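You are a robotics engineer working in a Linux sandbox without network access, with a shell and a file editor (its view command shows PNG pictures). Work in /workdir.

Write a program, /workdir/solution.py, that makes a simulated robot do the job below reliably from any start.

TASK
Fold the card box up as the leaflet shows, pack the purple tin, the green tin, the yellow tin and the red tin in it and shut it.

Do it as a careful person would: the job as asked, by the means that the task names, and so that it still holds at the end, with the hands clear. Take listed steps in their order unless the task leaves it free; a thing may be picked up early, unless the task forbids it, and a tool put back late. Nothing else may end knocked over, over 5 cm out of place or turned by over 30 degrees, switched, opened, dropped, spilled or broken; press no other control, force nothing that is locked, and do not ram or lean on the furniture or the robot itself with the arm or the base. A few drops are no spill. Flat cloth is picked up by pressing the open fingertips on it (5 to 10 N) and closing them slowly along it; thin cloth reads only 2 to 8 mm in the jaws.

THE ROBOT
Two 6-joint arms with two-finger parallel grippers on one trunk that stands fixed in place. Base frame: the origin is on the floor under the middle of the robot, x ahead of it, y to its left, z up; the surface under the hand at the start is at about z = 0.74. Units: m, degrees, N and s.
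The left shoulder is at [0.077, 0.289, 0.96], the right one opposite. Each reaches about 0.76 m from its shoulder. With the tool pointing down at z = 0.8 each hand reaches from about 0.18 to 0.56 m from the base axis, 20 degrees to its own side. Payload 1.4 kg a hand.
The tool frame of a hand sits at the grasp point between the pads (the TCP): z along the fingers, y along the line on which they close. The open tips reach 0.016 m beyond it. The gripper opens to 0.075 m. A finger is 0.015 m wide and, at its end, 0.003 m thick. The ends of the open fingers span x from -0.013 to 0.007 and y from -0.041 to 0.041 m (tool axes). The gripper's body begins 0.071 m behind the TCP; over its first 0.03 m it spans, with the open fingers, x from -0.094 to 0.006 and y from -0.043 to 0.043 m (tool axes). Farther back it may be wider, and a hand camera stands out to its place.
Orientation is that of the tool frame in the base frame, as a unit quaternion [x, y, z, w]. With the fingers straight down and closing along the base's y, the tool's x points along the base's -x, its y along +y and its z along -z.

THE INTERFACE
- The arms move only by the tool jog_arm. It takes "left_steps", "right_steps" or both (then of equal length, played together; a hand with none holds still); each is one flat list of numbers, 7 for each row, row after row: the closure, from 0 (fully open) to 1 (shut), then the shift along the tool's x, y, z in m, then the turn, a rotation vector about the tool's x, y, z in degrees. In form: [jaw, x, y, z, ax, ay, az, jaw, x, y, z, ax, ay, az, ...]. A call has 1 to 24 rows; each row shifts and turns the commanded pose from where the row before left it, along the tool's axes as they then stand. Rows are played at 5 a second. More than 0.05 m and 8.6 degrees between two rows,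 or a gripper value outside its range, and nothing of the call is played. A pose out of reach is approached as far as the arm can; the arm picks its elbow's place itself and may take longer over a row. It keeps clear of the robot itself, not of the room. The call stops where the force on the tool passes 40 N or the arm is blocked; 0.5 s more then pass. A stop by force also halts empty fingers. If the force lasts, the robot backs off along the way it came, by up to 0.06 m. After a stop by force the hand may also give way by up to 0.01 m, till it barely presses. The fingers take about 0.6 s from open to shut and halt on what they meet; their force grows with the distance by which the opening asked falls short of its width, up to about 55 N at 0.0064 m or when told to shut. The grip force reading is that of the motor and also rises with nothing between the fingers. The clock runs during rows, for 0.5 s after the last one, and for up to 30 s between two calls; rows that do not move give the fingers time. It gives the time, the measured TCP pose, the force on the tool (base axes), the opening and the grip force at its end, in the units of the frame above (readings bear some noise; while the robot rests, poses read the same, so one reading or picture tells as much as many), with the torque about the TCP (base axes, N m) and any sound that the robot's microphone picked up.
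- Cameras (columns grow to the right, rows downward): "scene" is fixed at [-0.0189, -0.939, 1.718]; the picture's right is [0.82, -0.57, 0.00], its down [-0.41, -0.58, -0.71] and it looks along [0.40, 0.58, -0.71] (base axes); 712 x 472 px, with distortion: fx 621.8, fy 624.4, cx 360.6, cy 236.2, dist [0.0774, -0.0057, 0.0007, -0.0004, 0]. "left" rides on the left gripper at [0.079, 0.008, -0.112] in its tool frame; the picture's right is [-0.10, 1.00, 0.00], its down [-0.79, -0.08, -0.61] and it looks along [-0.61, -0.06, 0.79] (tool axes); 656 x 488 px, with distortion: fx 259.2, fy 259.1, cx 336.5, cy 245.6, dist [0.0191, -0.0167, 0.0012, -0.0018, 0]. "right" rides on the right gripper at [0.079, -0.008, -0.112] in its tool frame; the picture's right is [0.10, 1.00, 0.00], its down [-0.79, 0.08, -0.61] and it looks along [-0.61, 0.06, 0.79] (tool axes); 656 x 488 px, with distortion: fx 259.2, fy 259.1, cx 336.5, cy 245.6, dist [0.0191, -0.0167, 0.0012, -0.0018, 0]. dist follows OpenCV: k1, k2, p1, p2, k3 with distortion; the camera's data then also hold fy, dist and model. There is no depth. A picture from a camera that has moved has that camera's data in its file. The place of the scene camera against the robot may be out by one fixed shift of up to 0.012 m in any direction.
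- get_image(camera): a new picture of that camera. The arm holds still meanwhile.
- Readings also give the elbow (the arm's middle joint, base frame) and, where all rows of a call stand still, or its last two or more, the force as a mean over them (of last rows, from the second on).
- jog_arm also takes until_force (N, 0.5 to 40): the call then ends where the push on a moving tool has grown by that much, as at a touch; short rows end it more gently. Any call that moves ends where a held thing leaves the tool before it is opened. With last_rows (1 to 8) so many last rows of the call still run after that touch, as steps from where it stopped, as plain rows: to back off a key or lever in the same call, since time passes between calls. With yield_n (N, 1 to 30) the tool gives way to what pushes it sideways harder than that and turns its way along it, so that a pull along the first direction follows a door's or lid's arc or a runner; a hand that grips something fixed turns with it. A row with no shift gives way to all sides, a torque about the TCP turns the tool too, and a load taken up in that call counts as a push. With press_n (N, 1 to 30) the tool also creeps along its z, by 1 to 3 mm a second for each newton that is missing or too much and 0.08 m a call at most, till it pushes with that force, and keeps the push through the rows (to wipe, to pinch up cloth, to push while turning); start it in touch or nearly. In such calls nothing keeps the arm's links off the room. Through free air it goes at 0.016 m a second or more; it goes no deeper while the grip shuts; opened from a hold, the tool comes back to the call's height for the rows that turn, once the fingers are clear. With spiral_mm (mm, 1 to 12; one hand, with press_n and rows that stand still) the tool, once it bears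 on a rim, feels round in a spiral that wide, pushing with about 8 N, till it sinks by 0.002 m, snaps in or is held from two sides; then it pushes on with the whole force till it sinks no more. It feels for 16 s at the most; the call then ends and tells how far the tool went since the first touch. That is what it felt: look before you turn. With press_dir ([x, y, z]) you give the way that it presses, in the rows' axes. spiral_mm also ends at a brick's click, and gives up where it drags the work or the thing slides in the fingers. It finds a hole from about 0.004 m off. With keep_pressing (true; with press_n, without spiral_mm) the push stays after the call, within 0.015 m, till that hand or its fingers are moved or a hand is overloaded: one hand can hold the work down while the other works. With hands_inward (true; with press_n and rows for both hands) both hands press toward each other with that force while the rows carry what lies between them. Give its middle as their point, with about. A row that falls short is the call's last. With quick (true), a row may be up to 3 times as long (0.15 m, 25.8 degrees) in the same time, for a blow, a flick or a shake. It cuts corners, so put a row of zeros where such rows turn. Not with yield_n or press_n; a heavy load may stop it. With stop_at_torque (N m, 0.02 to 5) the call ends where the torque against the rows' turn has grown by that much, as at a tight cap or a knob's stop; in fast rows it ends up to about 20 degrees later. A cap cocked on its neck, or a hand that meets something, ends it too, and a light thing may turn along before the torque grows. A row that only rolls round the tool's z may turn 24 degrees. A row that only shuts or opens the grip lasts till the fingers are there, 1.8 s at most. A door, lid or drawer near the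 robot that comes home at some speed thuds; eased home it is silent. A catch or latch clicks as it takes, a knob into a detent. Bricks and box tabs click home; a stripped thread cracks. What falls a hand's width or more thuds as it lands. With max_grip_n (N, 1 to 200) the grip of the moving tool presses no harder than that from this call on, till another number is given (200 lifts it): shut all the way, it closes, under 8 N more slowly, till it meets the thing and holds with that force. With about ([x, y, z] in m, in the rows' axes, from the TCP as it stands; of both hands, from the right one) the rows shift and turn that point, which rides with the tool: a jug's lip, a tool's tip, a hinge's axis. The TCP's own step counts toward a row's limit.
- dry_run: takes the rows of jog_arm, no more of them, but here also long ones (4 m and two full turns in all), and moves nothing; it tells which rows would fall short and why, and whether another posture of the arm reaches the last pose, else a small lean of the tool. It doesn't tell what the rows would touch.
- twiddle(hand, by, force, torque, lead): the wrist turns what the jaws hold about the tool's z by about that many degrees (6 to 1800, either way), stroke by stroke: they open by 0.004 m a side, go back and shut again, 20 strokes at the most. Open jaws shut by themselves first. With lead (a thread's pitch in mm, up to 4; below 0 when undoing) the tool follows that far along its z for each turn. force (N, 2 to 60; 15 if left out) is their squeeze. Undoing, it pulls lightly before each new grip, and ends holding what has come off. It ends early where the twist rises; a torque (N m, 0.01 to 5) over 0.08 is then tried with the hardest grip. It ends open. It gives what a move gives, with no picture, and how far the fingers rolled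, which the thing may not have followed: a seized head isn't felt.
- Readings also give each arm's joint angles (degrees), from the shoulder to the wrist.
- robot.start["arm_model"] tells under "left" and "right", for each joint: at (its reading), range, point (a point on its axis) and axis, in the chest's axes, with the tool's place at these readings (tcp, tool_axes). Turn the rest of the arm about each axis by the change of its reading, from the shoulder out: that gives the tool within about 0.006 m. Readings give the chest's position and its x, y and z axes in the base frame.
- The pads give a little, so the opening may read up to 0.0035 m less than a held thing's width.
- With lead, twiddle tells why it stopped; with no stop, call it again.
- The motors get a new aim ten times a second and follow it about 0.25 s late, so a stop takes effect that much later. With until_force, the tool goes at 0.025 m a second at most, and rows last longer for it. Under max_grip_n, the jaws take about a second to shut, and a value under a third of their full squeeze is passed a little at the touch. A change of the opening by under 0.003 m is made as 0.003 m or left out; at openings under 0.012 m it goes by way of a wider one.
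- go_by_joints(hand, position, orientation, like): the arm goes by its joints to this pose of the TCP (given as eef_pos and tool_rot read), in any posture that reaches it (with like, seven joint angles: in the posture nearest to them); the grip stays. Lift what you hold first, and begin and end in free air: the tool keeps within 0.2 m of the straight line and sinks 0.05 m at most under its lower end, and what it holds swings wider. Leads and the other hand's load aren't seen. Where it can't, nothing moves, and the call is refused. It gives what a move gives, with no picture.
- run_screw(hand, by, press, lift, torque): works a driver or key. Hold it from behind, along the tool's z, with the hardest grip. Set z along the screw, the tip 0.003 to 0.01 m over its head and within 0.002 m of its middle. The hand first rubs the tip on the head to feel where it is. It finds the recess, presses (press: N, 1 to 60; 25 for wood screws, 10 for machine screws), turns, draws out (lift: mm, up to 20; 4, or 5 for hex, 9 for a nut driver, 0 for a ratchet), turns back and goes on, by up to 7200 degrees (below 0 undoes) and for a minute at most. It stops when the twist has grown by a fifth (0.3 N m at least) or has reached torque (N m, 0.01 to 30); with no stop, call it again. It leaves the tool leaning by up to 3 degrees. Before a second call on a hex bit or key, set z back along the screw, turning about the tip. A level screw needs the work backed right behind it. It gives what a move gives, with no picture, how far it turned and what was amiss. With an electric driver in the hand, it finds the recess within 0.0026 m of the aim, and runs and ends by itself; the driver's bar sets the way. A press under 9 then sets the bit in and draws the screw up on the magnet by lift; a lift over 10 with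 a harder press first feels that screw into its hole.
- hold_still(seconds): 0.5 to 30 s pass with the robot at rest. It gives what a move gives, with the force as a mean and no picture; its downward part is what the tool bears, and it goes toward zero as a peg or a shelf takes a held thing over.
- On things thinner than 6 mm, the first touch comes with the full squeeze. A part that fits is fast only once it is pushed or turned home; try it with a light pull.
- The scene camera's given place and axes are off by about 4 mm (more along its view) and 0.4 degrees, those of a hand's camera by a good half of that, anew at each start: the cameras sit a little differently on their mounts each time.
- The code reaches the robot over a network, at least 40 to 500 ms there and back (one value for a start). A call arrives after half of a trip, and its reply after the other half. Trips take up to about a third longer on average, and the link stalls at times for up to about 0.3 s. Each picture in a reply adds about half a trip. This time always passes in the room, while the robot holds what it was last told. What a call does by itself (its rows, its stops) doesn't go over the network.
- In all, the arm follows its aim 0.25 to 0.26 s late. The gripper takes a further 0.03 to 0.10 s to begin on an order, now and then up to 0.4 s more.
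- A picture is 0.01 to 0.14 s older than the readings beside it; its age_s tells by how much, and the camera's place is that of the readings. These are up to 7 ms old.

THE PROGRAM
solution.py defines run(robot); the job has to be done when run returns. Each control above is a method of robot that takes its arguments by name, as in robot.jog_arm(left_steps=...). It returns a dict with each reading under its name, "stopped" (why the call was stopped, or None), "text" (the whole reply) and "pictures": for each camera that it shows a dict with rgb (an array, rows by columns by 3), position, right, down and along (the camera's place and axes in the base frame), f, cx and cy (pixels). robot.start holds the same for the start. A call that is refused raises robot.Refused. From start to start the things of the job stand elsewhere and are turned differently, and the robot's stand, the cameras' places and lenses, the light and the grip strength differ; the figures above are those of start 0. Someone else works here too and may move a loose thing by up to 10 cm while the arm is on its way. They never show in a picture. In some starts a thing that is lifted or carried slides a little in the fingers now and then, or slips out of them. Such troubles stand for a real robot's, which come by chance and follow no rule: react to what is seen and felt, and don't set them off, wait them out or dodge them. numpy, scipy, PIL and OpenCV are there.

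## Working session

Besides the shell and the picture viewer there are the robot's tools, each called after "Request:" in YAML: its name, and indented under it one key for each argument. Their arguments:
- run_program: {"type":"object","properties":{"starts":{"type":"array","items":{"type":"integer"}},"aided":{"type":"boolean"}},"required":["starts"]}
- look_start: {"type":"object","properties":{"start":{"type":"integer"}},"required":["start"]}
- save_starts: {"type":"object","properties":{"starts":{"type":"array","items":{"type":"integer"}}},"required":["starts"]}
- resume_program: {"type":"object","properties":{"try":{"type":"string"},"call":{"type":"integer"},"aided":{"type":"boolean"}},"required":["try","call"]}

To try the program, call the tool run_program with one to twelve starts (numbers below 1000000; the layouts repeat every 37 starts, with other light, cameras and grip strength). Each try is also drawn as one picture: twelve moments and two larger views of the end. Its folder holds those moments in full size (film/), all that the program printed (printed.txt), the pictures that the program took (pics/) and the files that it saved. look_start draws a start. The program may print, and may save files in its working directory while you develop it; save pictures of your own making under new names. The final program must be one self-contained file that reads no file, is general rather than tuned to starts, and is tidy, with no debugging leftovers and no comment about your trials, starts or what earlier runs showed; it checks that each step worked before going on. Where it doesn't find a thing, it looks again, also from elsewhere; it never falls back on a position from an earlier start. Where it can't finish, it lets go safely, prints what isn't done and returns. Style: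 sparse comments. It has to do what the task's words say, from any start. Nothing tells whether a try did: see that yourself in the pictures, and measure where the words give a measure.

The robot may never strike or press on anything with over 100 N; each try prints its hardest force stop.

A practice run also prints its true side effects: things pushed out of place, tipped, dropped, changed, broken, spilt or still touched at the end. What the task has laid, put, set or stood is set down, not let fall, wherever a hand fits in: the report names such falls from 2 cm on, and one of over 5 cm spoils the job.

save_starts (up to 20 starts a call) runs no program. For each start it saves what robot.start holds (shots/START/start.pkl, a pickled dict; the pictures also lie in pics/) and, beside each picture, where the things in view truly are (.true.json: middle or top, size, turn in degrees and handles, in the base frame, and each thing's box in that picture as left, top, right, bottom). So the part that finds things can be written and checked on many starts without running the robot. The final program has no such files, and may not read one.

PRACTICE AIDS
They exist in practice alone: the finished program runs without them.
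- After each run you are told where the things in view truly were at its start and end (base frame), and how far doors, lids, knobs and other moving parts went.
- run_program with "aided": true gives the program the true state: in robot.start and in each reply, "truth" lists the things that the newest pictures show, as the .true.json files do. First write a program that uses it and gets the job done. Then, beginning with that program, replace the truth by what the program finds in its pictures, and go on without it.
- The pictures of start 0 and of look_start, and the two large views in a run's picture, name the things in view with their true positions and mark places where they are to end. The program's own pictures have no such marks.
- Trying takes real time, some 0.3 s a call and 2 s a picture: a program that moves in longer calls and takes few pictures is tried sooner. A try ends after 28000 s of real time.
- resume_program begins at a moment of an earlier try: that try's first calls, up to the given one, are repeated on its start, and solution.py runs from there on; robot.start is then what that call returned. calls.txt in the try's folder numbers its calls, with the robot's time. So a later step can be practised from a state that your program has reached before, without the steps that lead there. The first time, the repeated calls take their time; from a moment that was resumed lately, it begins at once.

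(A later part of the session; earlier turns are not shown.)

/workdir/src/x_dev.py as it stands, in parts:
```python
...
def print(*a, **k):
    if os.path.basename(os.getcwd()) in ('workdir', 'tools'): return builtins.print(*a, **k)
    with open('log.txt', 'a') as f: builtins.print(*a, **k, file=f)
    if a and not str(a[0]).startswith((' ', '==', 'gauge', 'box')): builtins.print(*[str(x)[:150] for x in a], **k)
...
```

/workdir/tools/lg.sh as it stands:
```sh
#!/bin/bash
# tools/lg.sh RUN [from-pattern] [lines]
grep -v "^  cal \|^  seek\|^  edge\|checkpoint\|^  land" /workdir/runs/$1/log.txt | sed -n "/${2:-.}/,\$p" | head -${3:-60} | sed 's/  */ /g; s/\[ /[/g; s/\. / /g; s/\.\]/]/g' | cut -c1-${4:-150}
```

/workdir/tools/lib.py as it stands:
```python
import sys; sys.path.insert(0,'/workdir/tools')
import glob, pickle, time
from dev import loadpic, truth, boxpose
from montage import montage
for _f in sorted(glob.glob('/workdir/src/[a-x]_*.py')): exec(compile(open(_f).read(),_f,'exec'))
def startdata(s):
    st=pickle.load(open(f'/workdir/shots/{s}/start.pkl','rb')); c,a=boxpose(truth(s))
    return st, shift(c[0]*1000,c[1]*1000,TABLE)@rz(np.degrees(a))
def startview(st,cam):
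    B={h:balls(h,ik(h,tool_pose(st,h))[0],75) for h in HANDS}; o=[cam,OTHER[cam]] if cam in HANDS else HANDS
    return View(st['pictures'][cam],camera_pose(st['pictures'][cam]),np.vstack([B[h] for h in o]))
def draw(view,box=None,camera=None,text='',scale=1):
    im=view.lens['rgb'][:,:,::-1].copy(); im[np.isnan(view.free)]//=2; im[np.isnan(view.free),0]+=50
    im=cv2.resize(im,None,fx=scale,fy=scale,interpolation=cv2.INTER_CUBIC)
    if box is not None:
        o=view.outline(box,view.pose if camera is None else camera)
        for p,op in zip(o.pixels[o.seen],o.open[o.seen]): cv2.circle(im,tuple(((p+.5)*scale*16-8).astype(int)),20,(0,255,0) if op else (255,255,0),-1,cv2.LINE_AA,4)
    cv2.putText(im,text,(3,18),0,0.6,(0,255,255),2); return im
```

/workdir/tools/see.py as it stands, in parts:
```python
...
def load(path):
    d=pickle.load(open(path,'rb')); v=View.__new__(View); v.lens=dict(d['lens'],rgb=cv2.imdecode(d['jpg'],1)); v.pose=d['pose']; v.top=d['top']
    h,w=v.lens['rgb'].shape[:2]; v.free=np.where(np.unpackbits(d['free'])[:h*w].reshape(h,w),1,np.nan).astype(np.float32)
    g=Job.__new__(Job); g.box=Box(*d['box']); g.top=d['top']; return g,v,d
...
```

```bash
cd /workdir; tools/lg.sh 071_start31 "== fold" 130 | grep -v "look\|hold "
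```

```text
== fold the far side
 plan start the far side 1.50 cost 0.00 right
 v 0 facing 1 cant 0 most 32
 u -17.4 [65 64 64 64 63 62 61 60] d(-2 -0 0.0) fs=44
 inspect #65 right 94/127 44/44 fix [1.5 2.1 1.1] d(-2 -2 0.7) fs=18/18
== fold the far side
 v [-30] facing [-1] lean [-15] cant [10] wide [1]
STOP right stopped in row 6 (left hand): the force on the tool passed its limit at 40 N (the readings are from after the stop) (forearm on the other a
fold the far side: the right arm was stopped
 inspect left no fit
 inspect #87 left 82/107 43/43 fix [2.4 -4 2.4] d(-4 -0 0.8) fs=20/18
== fold the far side
 v [-10] facing [-1] lean [-15] cant [20] wide [1]
 lag right 0 [40 -5 5] [-1 -0 2]
fold the far side: the right hand is held up
 inspect #109 left 98/146 31/33 fix [0.4 -1.5 1.1] d(-1 1 0.6) fs=9/9
== fold the far side
 v [-30] facing [-1] lean [-15] cant [20] wide [1]
 lag right 0 [3 -12 5] [-9 -1 1]
 lag right 2 [3 -12 4] [-10 -3 2]
 lag right 4 [1 -8 2] [-9 -2 1]
 lag right 6 [8 -1 5] [-8 -2 0]
 lag right 16 [-4 2 -5] [-5 7 -18]
 over d(-1 -0 -0.3) fs=148 fbe=-32 ffe=-32
 inspect #137 left 147/209 46/69 fix [-1.6 -1.1 0.5] d(2 0 0.3) fs=90/82 ffe=0/-14 fbe=0/-14
== fold the near side
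 plan start the near side 1.50 cost 0.00 right
 v 0 facing -1 cant 0 most 32
 u -1.2 [56 39 14] d(2 3 0.1) fs=82 fbe=-14
 inspect #153 right 102/137 38/39 fix [-4.1 -1.3 -1 ] d(4 2 -0.0) ns=2/-0 fs=86/82 ffe=0/-14 fbe=0/-14
== fold the near side
 plan start the near side 1.50 cost 0.00 right
 v 0 facing -1 cant 0 most 32
 u -12.8 [69 55 30] d(3 2 -0.2) fs=82 fbe=-14 ffe=-14
 inspect #168 right 104/136 38/37 fix [3.1 1.1 -0.5] d(1 2 0.4) ns=3/0 ffe=0/-14 fbe=0/-14
== fold the near side
 plan start the near side 1.50 cost 0.00 right
 v 0 facing -1 cant 0 most 32
 u -16.2 [61 60 60 60 59 59 58 57] d(-2 2 -0.1) ns=42 fbe=-14 ffe=-14
 inspect #188 right 98/135 32/32 fix [-2.3 1.5 0.6] d(-0 1 0.1) ns=16/16 ffe=0/-14 fbe=0/-14
== fold the near side
 v [50] facing [-1] lean [-15] cant [-10] wide [1]
 lag right 0 [-6 -8 -2] [2 -1 3]
 lag right 4 [7 -4 2] [4 -2 3]
 lag right 6 [10 0 1] [6 -0 -2]
 lag right 16 [-4 0 -4] [8 -0 -20]
 over d(6 1 2.7) ns=150 nbe=-41 nfe=-41 fbe=-14 ffe=-14
 inspect #217 right 114/182 19/44 fix [3.8 -4 0.1] d(2 2 -0.1) ns=71/82 nfe=0/-19 nbe=0/-19 ffe=0/-14 fbe=0/-14
 inspect #219 right 125/174 28/44 fix [5.4 -1.5 -0.1] d(2 0 -0.2) ns=83/82 nfe=0/-19 nbe=0/-19 ffe=0/-14 fbe=0/-14
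== fold the near front ear
 tilt [42] swing [0] cant [0]
 lag left 0 [1 -7 -2] [2 -1 -1]
 over d(3 -1 0.0) nbe=-19 nfe=149 fs=82 fbe=-14
 inspect #245 left 135/180 18/23 fix [2.1 -3.1 -1.1] d(1 3 0.3) nfe=79/78 nbe=0/-19 fs=79/82 ffe=0/-14
== fold the far front ear
 tilt [42] swing [12] cant [0]
 lag left 0 [-11 3 -19] [-3 -2 -11]
fold the far front ear: the left hand is held up
 inspect #263 left 105/151 7/23 fix [-0.1 -3.4 1.6] d(-2 -0 0.6) nbe=0/-19 fs=69/69 ffe=68/-12 fbe=0/-12
 inspect #265 left 51/92 8/12 fix [6.4 -4 -0.2] d(-8 0 0.4) nbe=0/-19 fs=77/69 ffe=-2/-12 fbe=0/-12
== fold the far front ear
 tilt [42] swing [12] cant [0]
 over d(-7 -3 -1.0) nbe=-19 fs=81 fbe=-12 ffe=-8
 inspect #293 left 62/91 9/23 fix [-5.2 -2.8 0.5] d(-1 1 0.0) nbe=0/-19 ffe=87/-10 fbe=0/-12
 inspect #295 left 81/130 6/23 fix [-9.4 -2.2 0.1] d(3 -0 0.2) nbe=0/-19 fs=77/82 ffe=93/-10 fbe=0/-12
 inspect #297 left 108/152 10/23 fix [-4.5 -5.1 0.6] d(-2 2 0.2) nbe=0/-19 fs=78/82 ffe=89/-10
 inspect #299 left 118/161 12/23 fix [-2.4 -4.6 2.2] d(-4 1 -0.1) ns=77/80 nbe=0/-19 ffe=90/-10
== fold the front wall
 plan start the top 1.07 cost 0.36 left
 v 15 facing -1 cant 0 most 22
 u -5.8 [67 58 58 36 1] d(-1 4 -0.1) ns=80 nbe=-19 ffe=-10
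 inspect #320 left 106/121 42/42 fix [-0.9 4.7 0.8] d(1 1 0.2) front=-1/-0 top=-0/1 inner=2/0 nbe=0/-19 ffe=92/-10
== fold the front wall
 plan start the top 1.11 cost 0.36 left
 v 15 facing -1 cant 0 most 22
 u -5.6 [68 59 59 58 58 58] d(1 5 0.2) nbe=-19 top=13 inner=14 ffe=-10
 inspect #341 left 82/136 22/24 fix [2.6 6.8 0.3] d(0 -1 0.5) front=1/-0 top=1/1 inner=1/-0 nbe=0/-19 ffe=92/-10
== fold the front wall
 plan start the top 0.92 cost 0.23 left
 v 15 facing -1 cant -12 most 32
 u -5.9 [67 60 42 0] d(1 6 0.3) nbe=-19 ffe=-10
 inspect #360 left 85/131 23/24 fix [1.6 5.9 0.8] d(1 -1 0.4) front=0/-0 top=2/1 inner=1/-0 nbe=0/-19 ffe=92/-10
== fold the front wall
 plan start the top 0.93 cost 0.23 left
 v 15 facing -1 cant -12 most 32
 u -6.9 [68 59 59 59 58 30] d(1 5 0.3) nbe=-19 ffe=-10
 inspect #380 left 81/128 23/24 fix [2.3 6.4 1 ] d(0 -2 0.3) front=0/-0 top=1/1 inner=1/-1 nbe=0/-19 ffe=92/-10
== fold the front wall
 plan start the top 0.94 cost 0.23 left
 v 15 facing -1 cant -12 most 32
 u -7.4 [69 54 1] d(1 5 0.4) nbe=-19 nfe=78 ffe=-10
 inspect #397 left 167/263 43/45 fix [2.5 1.4 1.5] d(-1 4 0.6) front=-3/-0 top=1/1 inner=2/-0 nbe=0/-19 ffe=92/-10
== fold the front wall
 plan start the top 0.88 cost 0.20 left
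 v 15 facing -1 cant 0 most 27
 u -8.2 [68 59 41 12] d(-0 4 0.2) nbe=-19 ffe=-10
 inspect #414 right 120/148 42/45 fix [-3.2 1.2 -0.2] d(2 3 -0.1) front=-2/-0 top=1/1 inner=2/-0 nbe=0/-19 ffe=93/-10 fbe=0/-12
NOT DONE fold the front wall it did not work out
```

```bash
cd /workdir; grep "plan fold the far side\|plan fold the near side\|route" runs/071_start31/log.txt | cut -c1-120; grep -h "land" runs/071_start*/log.txt | sed 's/  */ /g; s/ land //; s/F.*\[/[/' | tr '\n' ';' | cut -c1-1500; echo; sed -n 108,124p runs/071_start31/calls.txt | cut -c1-200; python3 - <<'EOF'
import pickle,glob,numpy as np
for r in ('071_start31','071_start14'):
  for f in sorted(glob.glob('/workdir/runs/%s/at_*.pkl'%r),key=lambda f:int(f.split('_')[-1][:-4]))[:8]:
    d=pickle.load(open(f,'rb')); print(f[-14:],*[np.round(d['arms'][h]['sag'],1) for h in ('left','right')])
EOF
```

```text
  route right lack 1.73 [ 0.7  -0.82]
  plan fold the far side 1.03 cost 0.43 work 1.17 hold 1.24 gap 1.03
  plan fold the far side 1.01 cost 0.47 work 1.06 hold 1.50 gap 1.01
  plan fold the far side 1.08 cost 0.57 work 1.11 hold 1.50 gap 1.08
  plan fold the near side 0.99 cost 0.93 work 1.50 hold 1.32 gap 0.99
right -0.5 [-3.9 -2. -2.1];left -5 [-1.7 1.4 -1.1];right -5 [-1. -0.8 0.4];left -5 [-1.8 1. -0.8];right -2.5 [ 0.8 0.2 -0.8];right -5 [ 0.4 -0.4 -1.4];left -5 [ 0.8 -1.1 -2. ];left -8 [-1.1 0.1 -0.9];left -8 [ 0.3 1.1 -1.9];left -5 [-2. -1.4 -1.9];right -2.5 [ 3.2 -0. -0.7];left -2.5 [-0.8 0.8 0.1];right -5 [ 0.8 -0.1 -1.1];left -5 [-0.4 -1.7 0.5];left -8 [3.8 5.3 0.1];left -2.5 [ 3. 2.4 -0.6];right -0.5 [-18.8 -8.4 1.1];right -0.5 [-6.5 -5.9 -0.6];right -0.5 [-2.2 -1.5 -0.2];left -5 [-0.3 6.3 -2.4];right -0.5 [ 1.6 0.4 -0.9];right -2.5 [-0.5 1.3 -1. ];right -2.5 [ 0.2 3.3 -1.3];left -12 [-2.5 3.9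 -0.8];left -8 [ 0.3 3.7 -1.6];left -8 [-1.6 3.7 -3.1];left -5 [-0.1 2.5 -3.4];left -5 [-1.7 2.2 -2.4];left -0.5 [ 0.5 1.1 -1.9];

108 256.0 s jog_arm
109 256.1 s get_image
110 265.7 s jog_arm
111 265.8 s get_image
112 270.3 s jog_arm
113 272.9 s jog_arm
114 274.5 s jog_arm
115 275.8 s jog_arm
116 277.0 s jog_arm
117 278.2 s jog_arm
118 279.4 s jog_arm
119 280.6 s jog_arm
120 281.8 s jog_arm
121 286.2 s jog_arm
122 287.5 s jog_arm
123 288.7 s jog_arm
124 289.9 s jog_arm
rt31/at_42.pkl [-0.   0.2  0.  -0.3 -0.1 -0.1] [-0.  -0.1 -0.2  0.5  0.2  0.2]
rt31/at_65.pkl [-0.1  0.   0.2 -0.3  0.  -0.2] [-0.  -0.1 -0.1  0.2  0.2  0.3]
rt31/at_87.pkl [ 0.5  1.   2.2 -2.5  1.7 -0.5] [ 0.4 -0.1  0.   0.2  0.1  1. ]
t31/at_109.pkl [ 0.5  1.9  2.  -3.2  2.4 -0.3] [ 1.   0.2 -0.4 -0.2  0.1  3.4]
t31/at_137.pkl [ 0.5  1.9  2.3 -3.3  2.6 -0.2] [ 0.9  0.1  0.  -0.6  0.1  3.7]
t31/at_153.pkl [ 0.9  2.8  2.6 -3.5  1.7  0.4] [-0.4  1.8 -2.   0.9  0.3  2.5]
t31/at_168.pkl [ 0.9  2.8  2.6 -3.5  1.7  0.4] [-0.7  2.4 -3.4  1.3  0.2  2.3]
t31/at_188.pkl [ 0.9  2.8  2.6 -3.5  1.7  0.4] [-0.9  2.5 -3.7  1.4  0.1  2.1]
rt14/at_44.pkl [ 0.1  0.1 -0.2  0.1  0.  -0. ] [-0.   0.1 -0.3  0.2  0.   0.3]
rt14/at_65.pkl [ 0.1 -0.1  0.1 -0.   0.1  0. ] [-0.   0.5 -0.7  0.6  0.1  0.2]
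rt14/at_93.pkl [ 0.1 -0.1 -0.2  0.1  0.1 -0.1] [ 0.1  0.1 -0.3  0.4 -0.   0.1]
t14/at_116.pkl [ 0.1 -0.1 -0.1  0.3  0.1 -0.2] [-0.  -0.  -0.4  0.5  0.   0.2]
t14/at_145.pkl [ 0.2 -0.3  0.4 -0.2  0.1 -0.2] [ 0.1 -0.  -0.3  0.1 -0.   0.4]
t14/at_171.pkl [-0.1 -0.  -0.2  0.  -0.2 -0.2] [ 0.1 -0.  -0.1  0.1 -0.   0.4]
t14/at_200.pkl [-0.   0.  -0.3  0.3 -0.1 -0.5] [ 0.2  0.3 -0.4  0.2 -0.4  0.3]
t14/at_220.pkl [-0.1 -0.3  0.3 -0.3  0.  -0.2] [ 0.2  0.3 -0.4  0.2 -0.4  0.3]
```

```bash
cd /workdir; ps aux | grep plan.py | head; ls; wc -l src/*.py
```

```text
agent     9230  0.0  0.0   4320  2684 ?        S    20:36   0:00 grep plan.py
__pycache__
pics
runs
shots
solution.py
src
start0
tmp
tools
  205 src/a_kin.py
   98 src/b_box.py
  254 src/c_see.py
  304 src/d_rig.py
  222 src/e_eyes.py
  433 src/f_acts.py
  166 src/g_job.py
  109 src/x_dev.py
 1791 total
```

```bash
cd /workdir; cat src/a_kin.py src/b_box.py
```

```text
"""Folds the card box, packs the four tins and shuts the lid. Lengths are in mm, angles in degrees."""
import re
from collections import namedtuple
from contextlib import suppress
from functools import cached_property, partial

import cv2
import numpy as np
from scipy.optimize import least_squares
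from scipy.sparse.csgraph import dijkstra
from scipy.spatial.distance import cdist
from scipy.spatial.transform import Rotation

HANDS = ('left', 'right')
OTHER = {'left': 'right', 'right': 'left'}
SIDE = {'left': 1, 'right': -1}
TABLE = 740.0


class Trouble(Exception):
    pass


class Unreachable(Trouble):
    pass


# Poses are 4 x 4 matrices; most of these functions also take stacks of them.

def sin(a):
    return np.sin(np.radians(a))


def cos(a):
    return np.cos(np.radians(a))


def atan(y, x):
    return np.degrees(np.arctan2(y, x))


def shift(x=0.0, y=0.0, z=0.0):
    p = np.stack(np.broadcast_arrays(x, y, z), -1)
    T = np.tile(np.eye(4), p.shape[:-1] + (1, 1))
    T[..., :3, 3] = p
    return T


def turn(i, j, angle):
    T = np.tile(np.eye(4), np.shape(angle) + (1, 1))
    T[..., i, i] = T[..., j, j] = cos(angle)
    T[..., j, i], T[..., i, j] = sin(angle), -sin(angle)
    return T


def rx(angle):
    return turn(1, 2, angle)


def ry(angle):
    return turn(2, 0, angle)


def rz(angle):
    return turn(0, 1, angle)


inv, norm = np.linalg.inv, np.linalg.norm


def frame(R, p):
    T = shift(*p)
    T[:3, :3] = R
    return T


def twist(v):
    return frame(Rotation.from_rotvec(v[3:], degrees=True).as_matrix(), v[:3])


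def untwist(T):
    return np.r_[T[:3, 3], Rotation.from_matrix(T[:3, :3]).as_rotvec(degrees=True)]


def apply(T, points):
    points = np.asarray(points, float)
    out = np.atleast_2d(points) @ np.swapaxes(T[..., :3, :3], -1, -2) + T[..., None, :3, 3]
    return out[..., 0, :] if points.ndim == 1 else out


def flatten(T):
    return shift(T[0, 3], T[1, 3], TABLE) @ rz(yaw_of(T))


def grid(*axes):
    """All combinations of the values, one column for each axis."""
    return [a.reshape(-1, 1) for a in np.meshgrid(*axes, indexing='ij')]


def along(T, *vector):
    return (T[..., :3, :3] @ np.stack(np.broadcast_arrays(*vector), -1)[..., None].astype(float))[..., 0]


def placed(R, point):
    """Poses turned as R that have this point of the tool at R's origin."""
    return R @ shift(*np.moveaxis(-np.asarray(point, float), -1, 0))


def yaw_of(T):
    return atan(T[..., 1, 0], T[..., 0, 0])


DOWN = ry(180)


def ori(roll=0, tilt=0, toward=0):
    """Fingers down, rolled about the vertical, then the tips leaned by tilt toward a heading."""
    return rz(toward) @ ry(-tilt) @ rz(roll - toward) @ DOWN


# The arms. Joint angles are in the right arm's sense for both.

UPPER, FORE, FORE_BEND, WRIST = 264.0, np.hypot(245, 60), atan(60, 245), 74.0
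TOOL = ry(90) @ shift(43.9, 0, 166.3)
LOWEST = np.array([-148, -88, 2, -88, -88, -118])
HIGHEST = np.array([148, 118, 175, 88, 88, 118])
STIFFNESS = np.array([5760.0, 6110, 4890, 244, 244, 192])
STICTION = np.array([0.08, 0.2, 0.1, 0.4, 0.42, 0.5])
FLEX = np.array([0.25, 0.38, 0.38, 0.18, 0.18, 0.05])
GAPE = 75.0
TIP = np.array([0, 0, 16.0])


def shoulder(hand):
    return shift(60, 300 * SIDE[hand], 960)


def chain(hand, q):
    """The frame of each joint, and the tool's."""
    q = np.moveaxis(q, -1, 0)
    frames = [shoulder(hand) @ rz(q[0])]
    for link in (shift(20) @ ry(q[1]), shift(z=UPPER) @ ry(q[2]), shift(-60, 0, 245) @ ry(q[3] - 90),
                 shift(WRIST) @ rz(-q[4]), rx(q[5]), TOOL):
        frames.append(frames[-1] @ link)
    return frames


def fk(hand, q):
    return chain(hand, q)[-1]


def ik(hand, T):
    """Joint angles for a tool pose, and how far the wrist is within full stretch."""
    hub = inv(shoulder(hand)) @ T @ inv(TOOL)
    x, y, z = np.moveaxis(hub[..., :3, 3], -1, 0)
    yaw = atan(y, x)
    M = rz(-yaw) @ hub
    pitch = (atan(-M[..., 2, 0], M[..., 0, 0]) + 90) % 360 - 90
    swing = -np.degrees(np.arcsin(np.clip(M[..., 1, 0], -1, 1)))
    M = rz(swing) @ ry(-pitch) @ M
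    r, z = np.hypot(x, y) - 20 - WRIST * cos(pitch), z + WRIST * sin(pitch)
    bend = np.degrees(np.arccos(np.clip((r * r + z * z - UPPER ** 2 - FORE ** 2) / (2 * UPPER * FORE), -1, 1)))
    lift, elbow = atan(r, z) - atan(FORE * sin(bend), UPPER + FORE * cos(bend)), bend + FORE_BEND
    q = np.stack([yaw, lift, elbow, pitch + 90 - lift - elbow, swing, atan(M[..., 2, 1], M[..., 1, 1])], -1)
    return q, UPPER + FORE - np.hypot(r, z)


def compliance(hand, q, point):
    """How far each joint yields for each newton along x, y and z at a point of the tool."""
    frames = chain(hand, q)
    place = (frames[-1] @ shift(*np.moveaxis(point, -1, 0)))[..., :3, 3]
    levers = [sign * np.cross(F[..., :3, axis], place - F[..., :3, 3])
              for F, axis, sign in zip(frames, (2, 1, 1, 1, 2, 0), (1, 1, 1, 1, -1, 1))]
    return np.stack(levers, -2) / STIFFNESS[:, None]


def tool_pose(reply, hand):
    return frame(Rotation.from_quat(reply[hand + '_tool_rot']).as_matrix(), np.multiply(reply[hand + '_eef_pos'], 1000))


def camera_pose(picture):
    u, _, v = np.linalg.svd(np.array([picture['right'], picture['down'], picture['along']], float).T)
    return frame(u @ v, np.multiply(picture['position'], 1000))


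# A hand as balls: x, y, z, radius, and with which finger (-1, 0, 1) the ball moves.
FINGER = [(14, 1.8, (5, -1, -6)), (8, 2.5, (4.5, -4, -12)), (0, 3.2, (4, -7, -18)), (-9, 4.5, (2.5, -12, -26)),
          (-20, 6, (1, -12, -24, -36)), (-33, 8.5, (-1.5, -18, -34, -50)), (-52, 12, (-5, -28, -51, -74))]
BALLS = np.array([(x, s * r, z, r, s) for z, r, xs in FINGER for x in xs for s in (-1, 1)]
                 + [(x, y, -72 if y else -85, 14, 0) for x in (-7, -44, -81) for y in (-30, 0, 30)]
                 + [(-44, 0, z, 31, 0) for z in (-105, -135, -166)] + [(79, 0, -125, 22, 0), (35, 0, -115, 18, 0)])
RADII = np.r_[BALLS[:, 3], [42] * 3, [40] * 7]
FROM_TIP = np.r_[norm(BALLS[:, [0, 2]] - TIP[[0, 2]], axis=1), [200] * 10]
BULKY = RADII > 8
ON_FINGER = np.r_[BALLS[:, 4] != 0, [False] * 10]


def balls(hand, q, width):
    frames = chain(hand, q)
    tool = frames[-1]
    spread = (np.asarray(width)[..., None] / 2 * BALLS[:, 4])[..., None] * tool[..., None, :3, 1]
    wrist = apply(frames[3], [(WRIST, 0, 50), (35, 0, 50), (0, 0, 0)])
    fore = apply(frames[2], [(-60, 0, z) for z in (200, 150, 100, 50)] + [(0, 0, 0)])
    upper = apply(frames[1], [(0, 0, 200), (0, 0, 130)])
    return np.concatenate([apply(tool, BALLS[:, :3]) + spread, wrist, fore, upper], -2)


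# The blank lying flat: origin under the middle of the base, y toward the front wall, card from z = 0 to 3.

Panel = namedtuple('Panel', 'parent hinge heading outline')
CARD, WALL, TIN_RADIUS, TIN_HEIGHT, LEAFLET_LEAN = 3.0, 86.5, 27.5, 20.0, 19.0


def mirrored(half):
    return half + [(-x, y) for x, y in reversed(half)]


def blank():
    panels = {
        'base': Panel(None, (0, 0), 0, mirrored([(86.5, -86.5), (86.5, 86.5)])),
        'front': Panel('base', (0, 86.5), 90, mirrored([(88, 86.5), (88, 137.5)])),
        'top': Panel('front', (0, 137.5), 90, mirrored([(83, 137.5), (83, 144.4)])),
        'inner': Panel('top', (0, 144.4), 90, mirrored([(82, 144.4), (80.5, 194.5)])),
        'back': Panel('base', (0, -86.5), -90, mirrored([(88, -137.7), (88, -86.5)])),
        'lid': Panel('back', (0, -137.7), -90, mirrored([(81.7, -301), (81.7, -137.7)])),
        'tuck': Panel('lid', (0, -301), -90, mirrored([(65, -344.5), (76, -301)]))}
    ear = [(89.5, 83.2), (135.7, 83.2), (135.7, 124), (125.5, 143.4), (89.5, 143.4)]
    wing = [(81.7, -294.5), (124.3, -279.5), (124.3, -191), (120, -183), (113, -170), (104, -159), (93, -149), (81.7, -144)]
    for s, end in ((-1, 'near '), (1, 'far ')):
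        heading = 90 - 90 * s
        for name, parent, hinge, out, outline in (
                ('side', 'base', (86.5, 0), heading, [(86.5, -83.5), (137.7, -83.5), (137.7, 83.5), (86.5, 83.5)]),
                ('front ear', end + 'side', (112.6, 83.2), 90, ear),
                ('back ear', end + 'side', (112.6, -83.2), -90, [(x, -y) for x, y in reversed(ear)]),
                ('wing', 'lid', (81.7, -235), heading, wing)):
            panels[end + name] = Panel(parent, (s * hinge[0], hinge[1]), out, [(s * x, y) for x, y in outline[::s]])
    return panels


PANELS = blank()
CREASES = {name: shift(*p.hinge, CARD / 2) @ rz(p.heading) for name, p in PANELS.items()}
LENGTHS = {name: apply(inv(CREASES[name]), np.c_[p.outline, np.zeros(len(p.outline))])[:, 0].max() for name, p in PANELS.items()}
Solid = namedtuple('Solid', 'pose half rounding')


def family(*names):
    """These panels and all that hang on them."""
    children = [name for name, panel in PANELS.items() if panel.parent in names]
    return names + (family(*children) if children else ())


class Box:
    def __init__(self, pose, angles=None):
        self.pose = pose
        self.angles = {name: 0.0 for name in PANELS} | (angles or {})

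    def but(self, angles):
        return Box(self.pose, self.angles | angles)

    def pick(self, index):
        """Of angles that differ between ways and along them, the indexed part."""
        return Box(self.pose, {name: np.atleast_2d(a)[index if len(np.atleast_2d(a)) > 1 else (slice(None),) + index[1:]] if np.ndim(a) else a
                               for name, a in self.angles.items()})

    def panel(self, name):
        """Takes a panel's points from the flat blank to where they are now."""
        if name is None:
            return self.pose
        return self.crease(name) @ ry(-np.asarray(self.angles[name])) @ inv(CREASES[name])

    def crease(self, name):
        """On the crease: x outward in the plane of the panel it hangs on, z to the side that it folds to."""
        return self.panel(PANELS[name].parent) @ CREASES[name]

    def solids(self):
        out = {}
        for name, panel in PANELS.items():
            low, high = np.min(panel.outline, 0), np.max(panel.outline, 0)
            out[name] = Solid(self.panel(name) @ shift(*(low + high) / 2, CARD / 2), np.r_[high - low, CARD] / 2, 0)
        return out


def distance(solid, points):
    d = np.abs(apply(inv(solid.pose), points)) - solid.half
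    across = np.hypot(np.maximum(d[..., 0], 0), np.maximum(d[..., 1], 0)) - solid.rounding
    return np.hypot(np.maximum(across, 0), np.maximum(d[..., 2], 0)) + np.minimum(np.maximum(across, d[..., 2]), 0)


def tin_solid(place):
    return Solid(shift(*place[:2], place[2] + TIN_HEIGHT / 2), np.array([0, 0, TIN_HEIGHT / 2]), TIN_RADIUS)


def leaflet_solid(foot):
    return Solid(foot @ ry(LEAFLET_LEAN) @ shift(40, 0, 140), np.array([40, 230, 141]), 0)


def wall_solid(y):
    """Keeps the arm from what stands beyond the table's right end."""
    return Solid(shift(370, y - 200, 1000), np.array([600, 200, 500]), 0)


BOARD = Solid(shift(0, 0, 858), np.array([165, 480, 40]), 0)
FIXTURES = {'table': Solid(shift(400, 0, TABLE - 100), np.array([2000, 2000, 100]), 0), 'board': BOARD._replace(half=BOARD.half - [20, 0, 0])}
```

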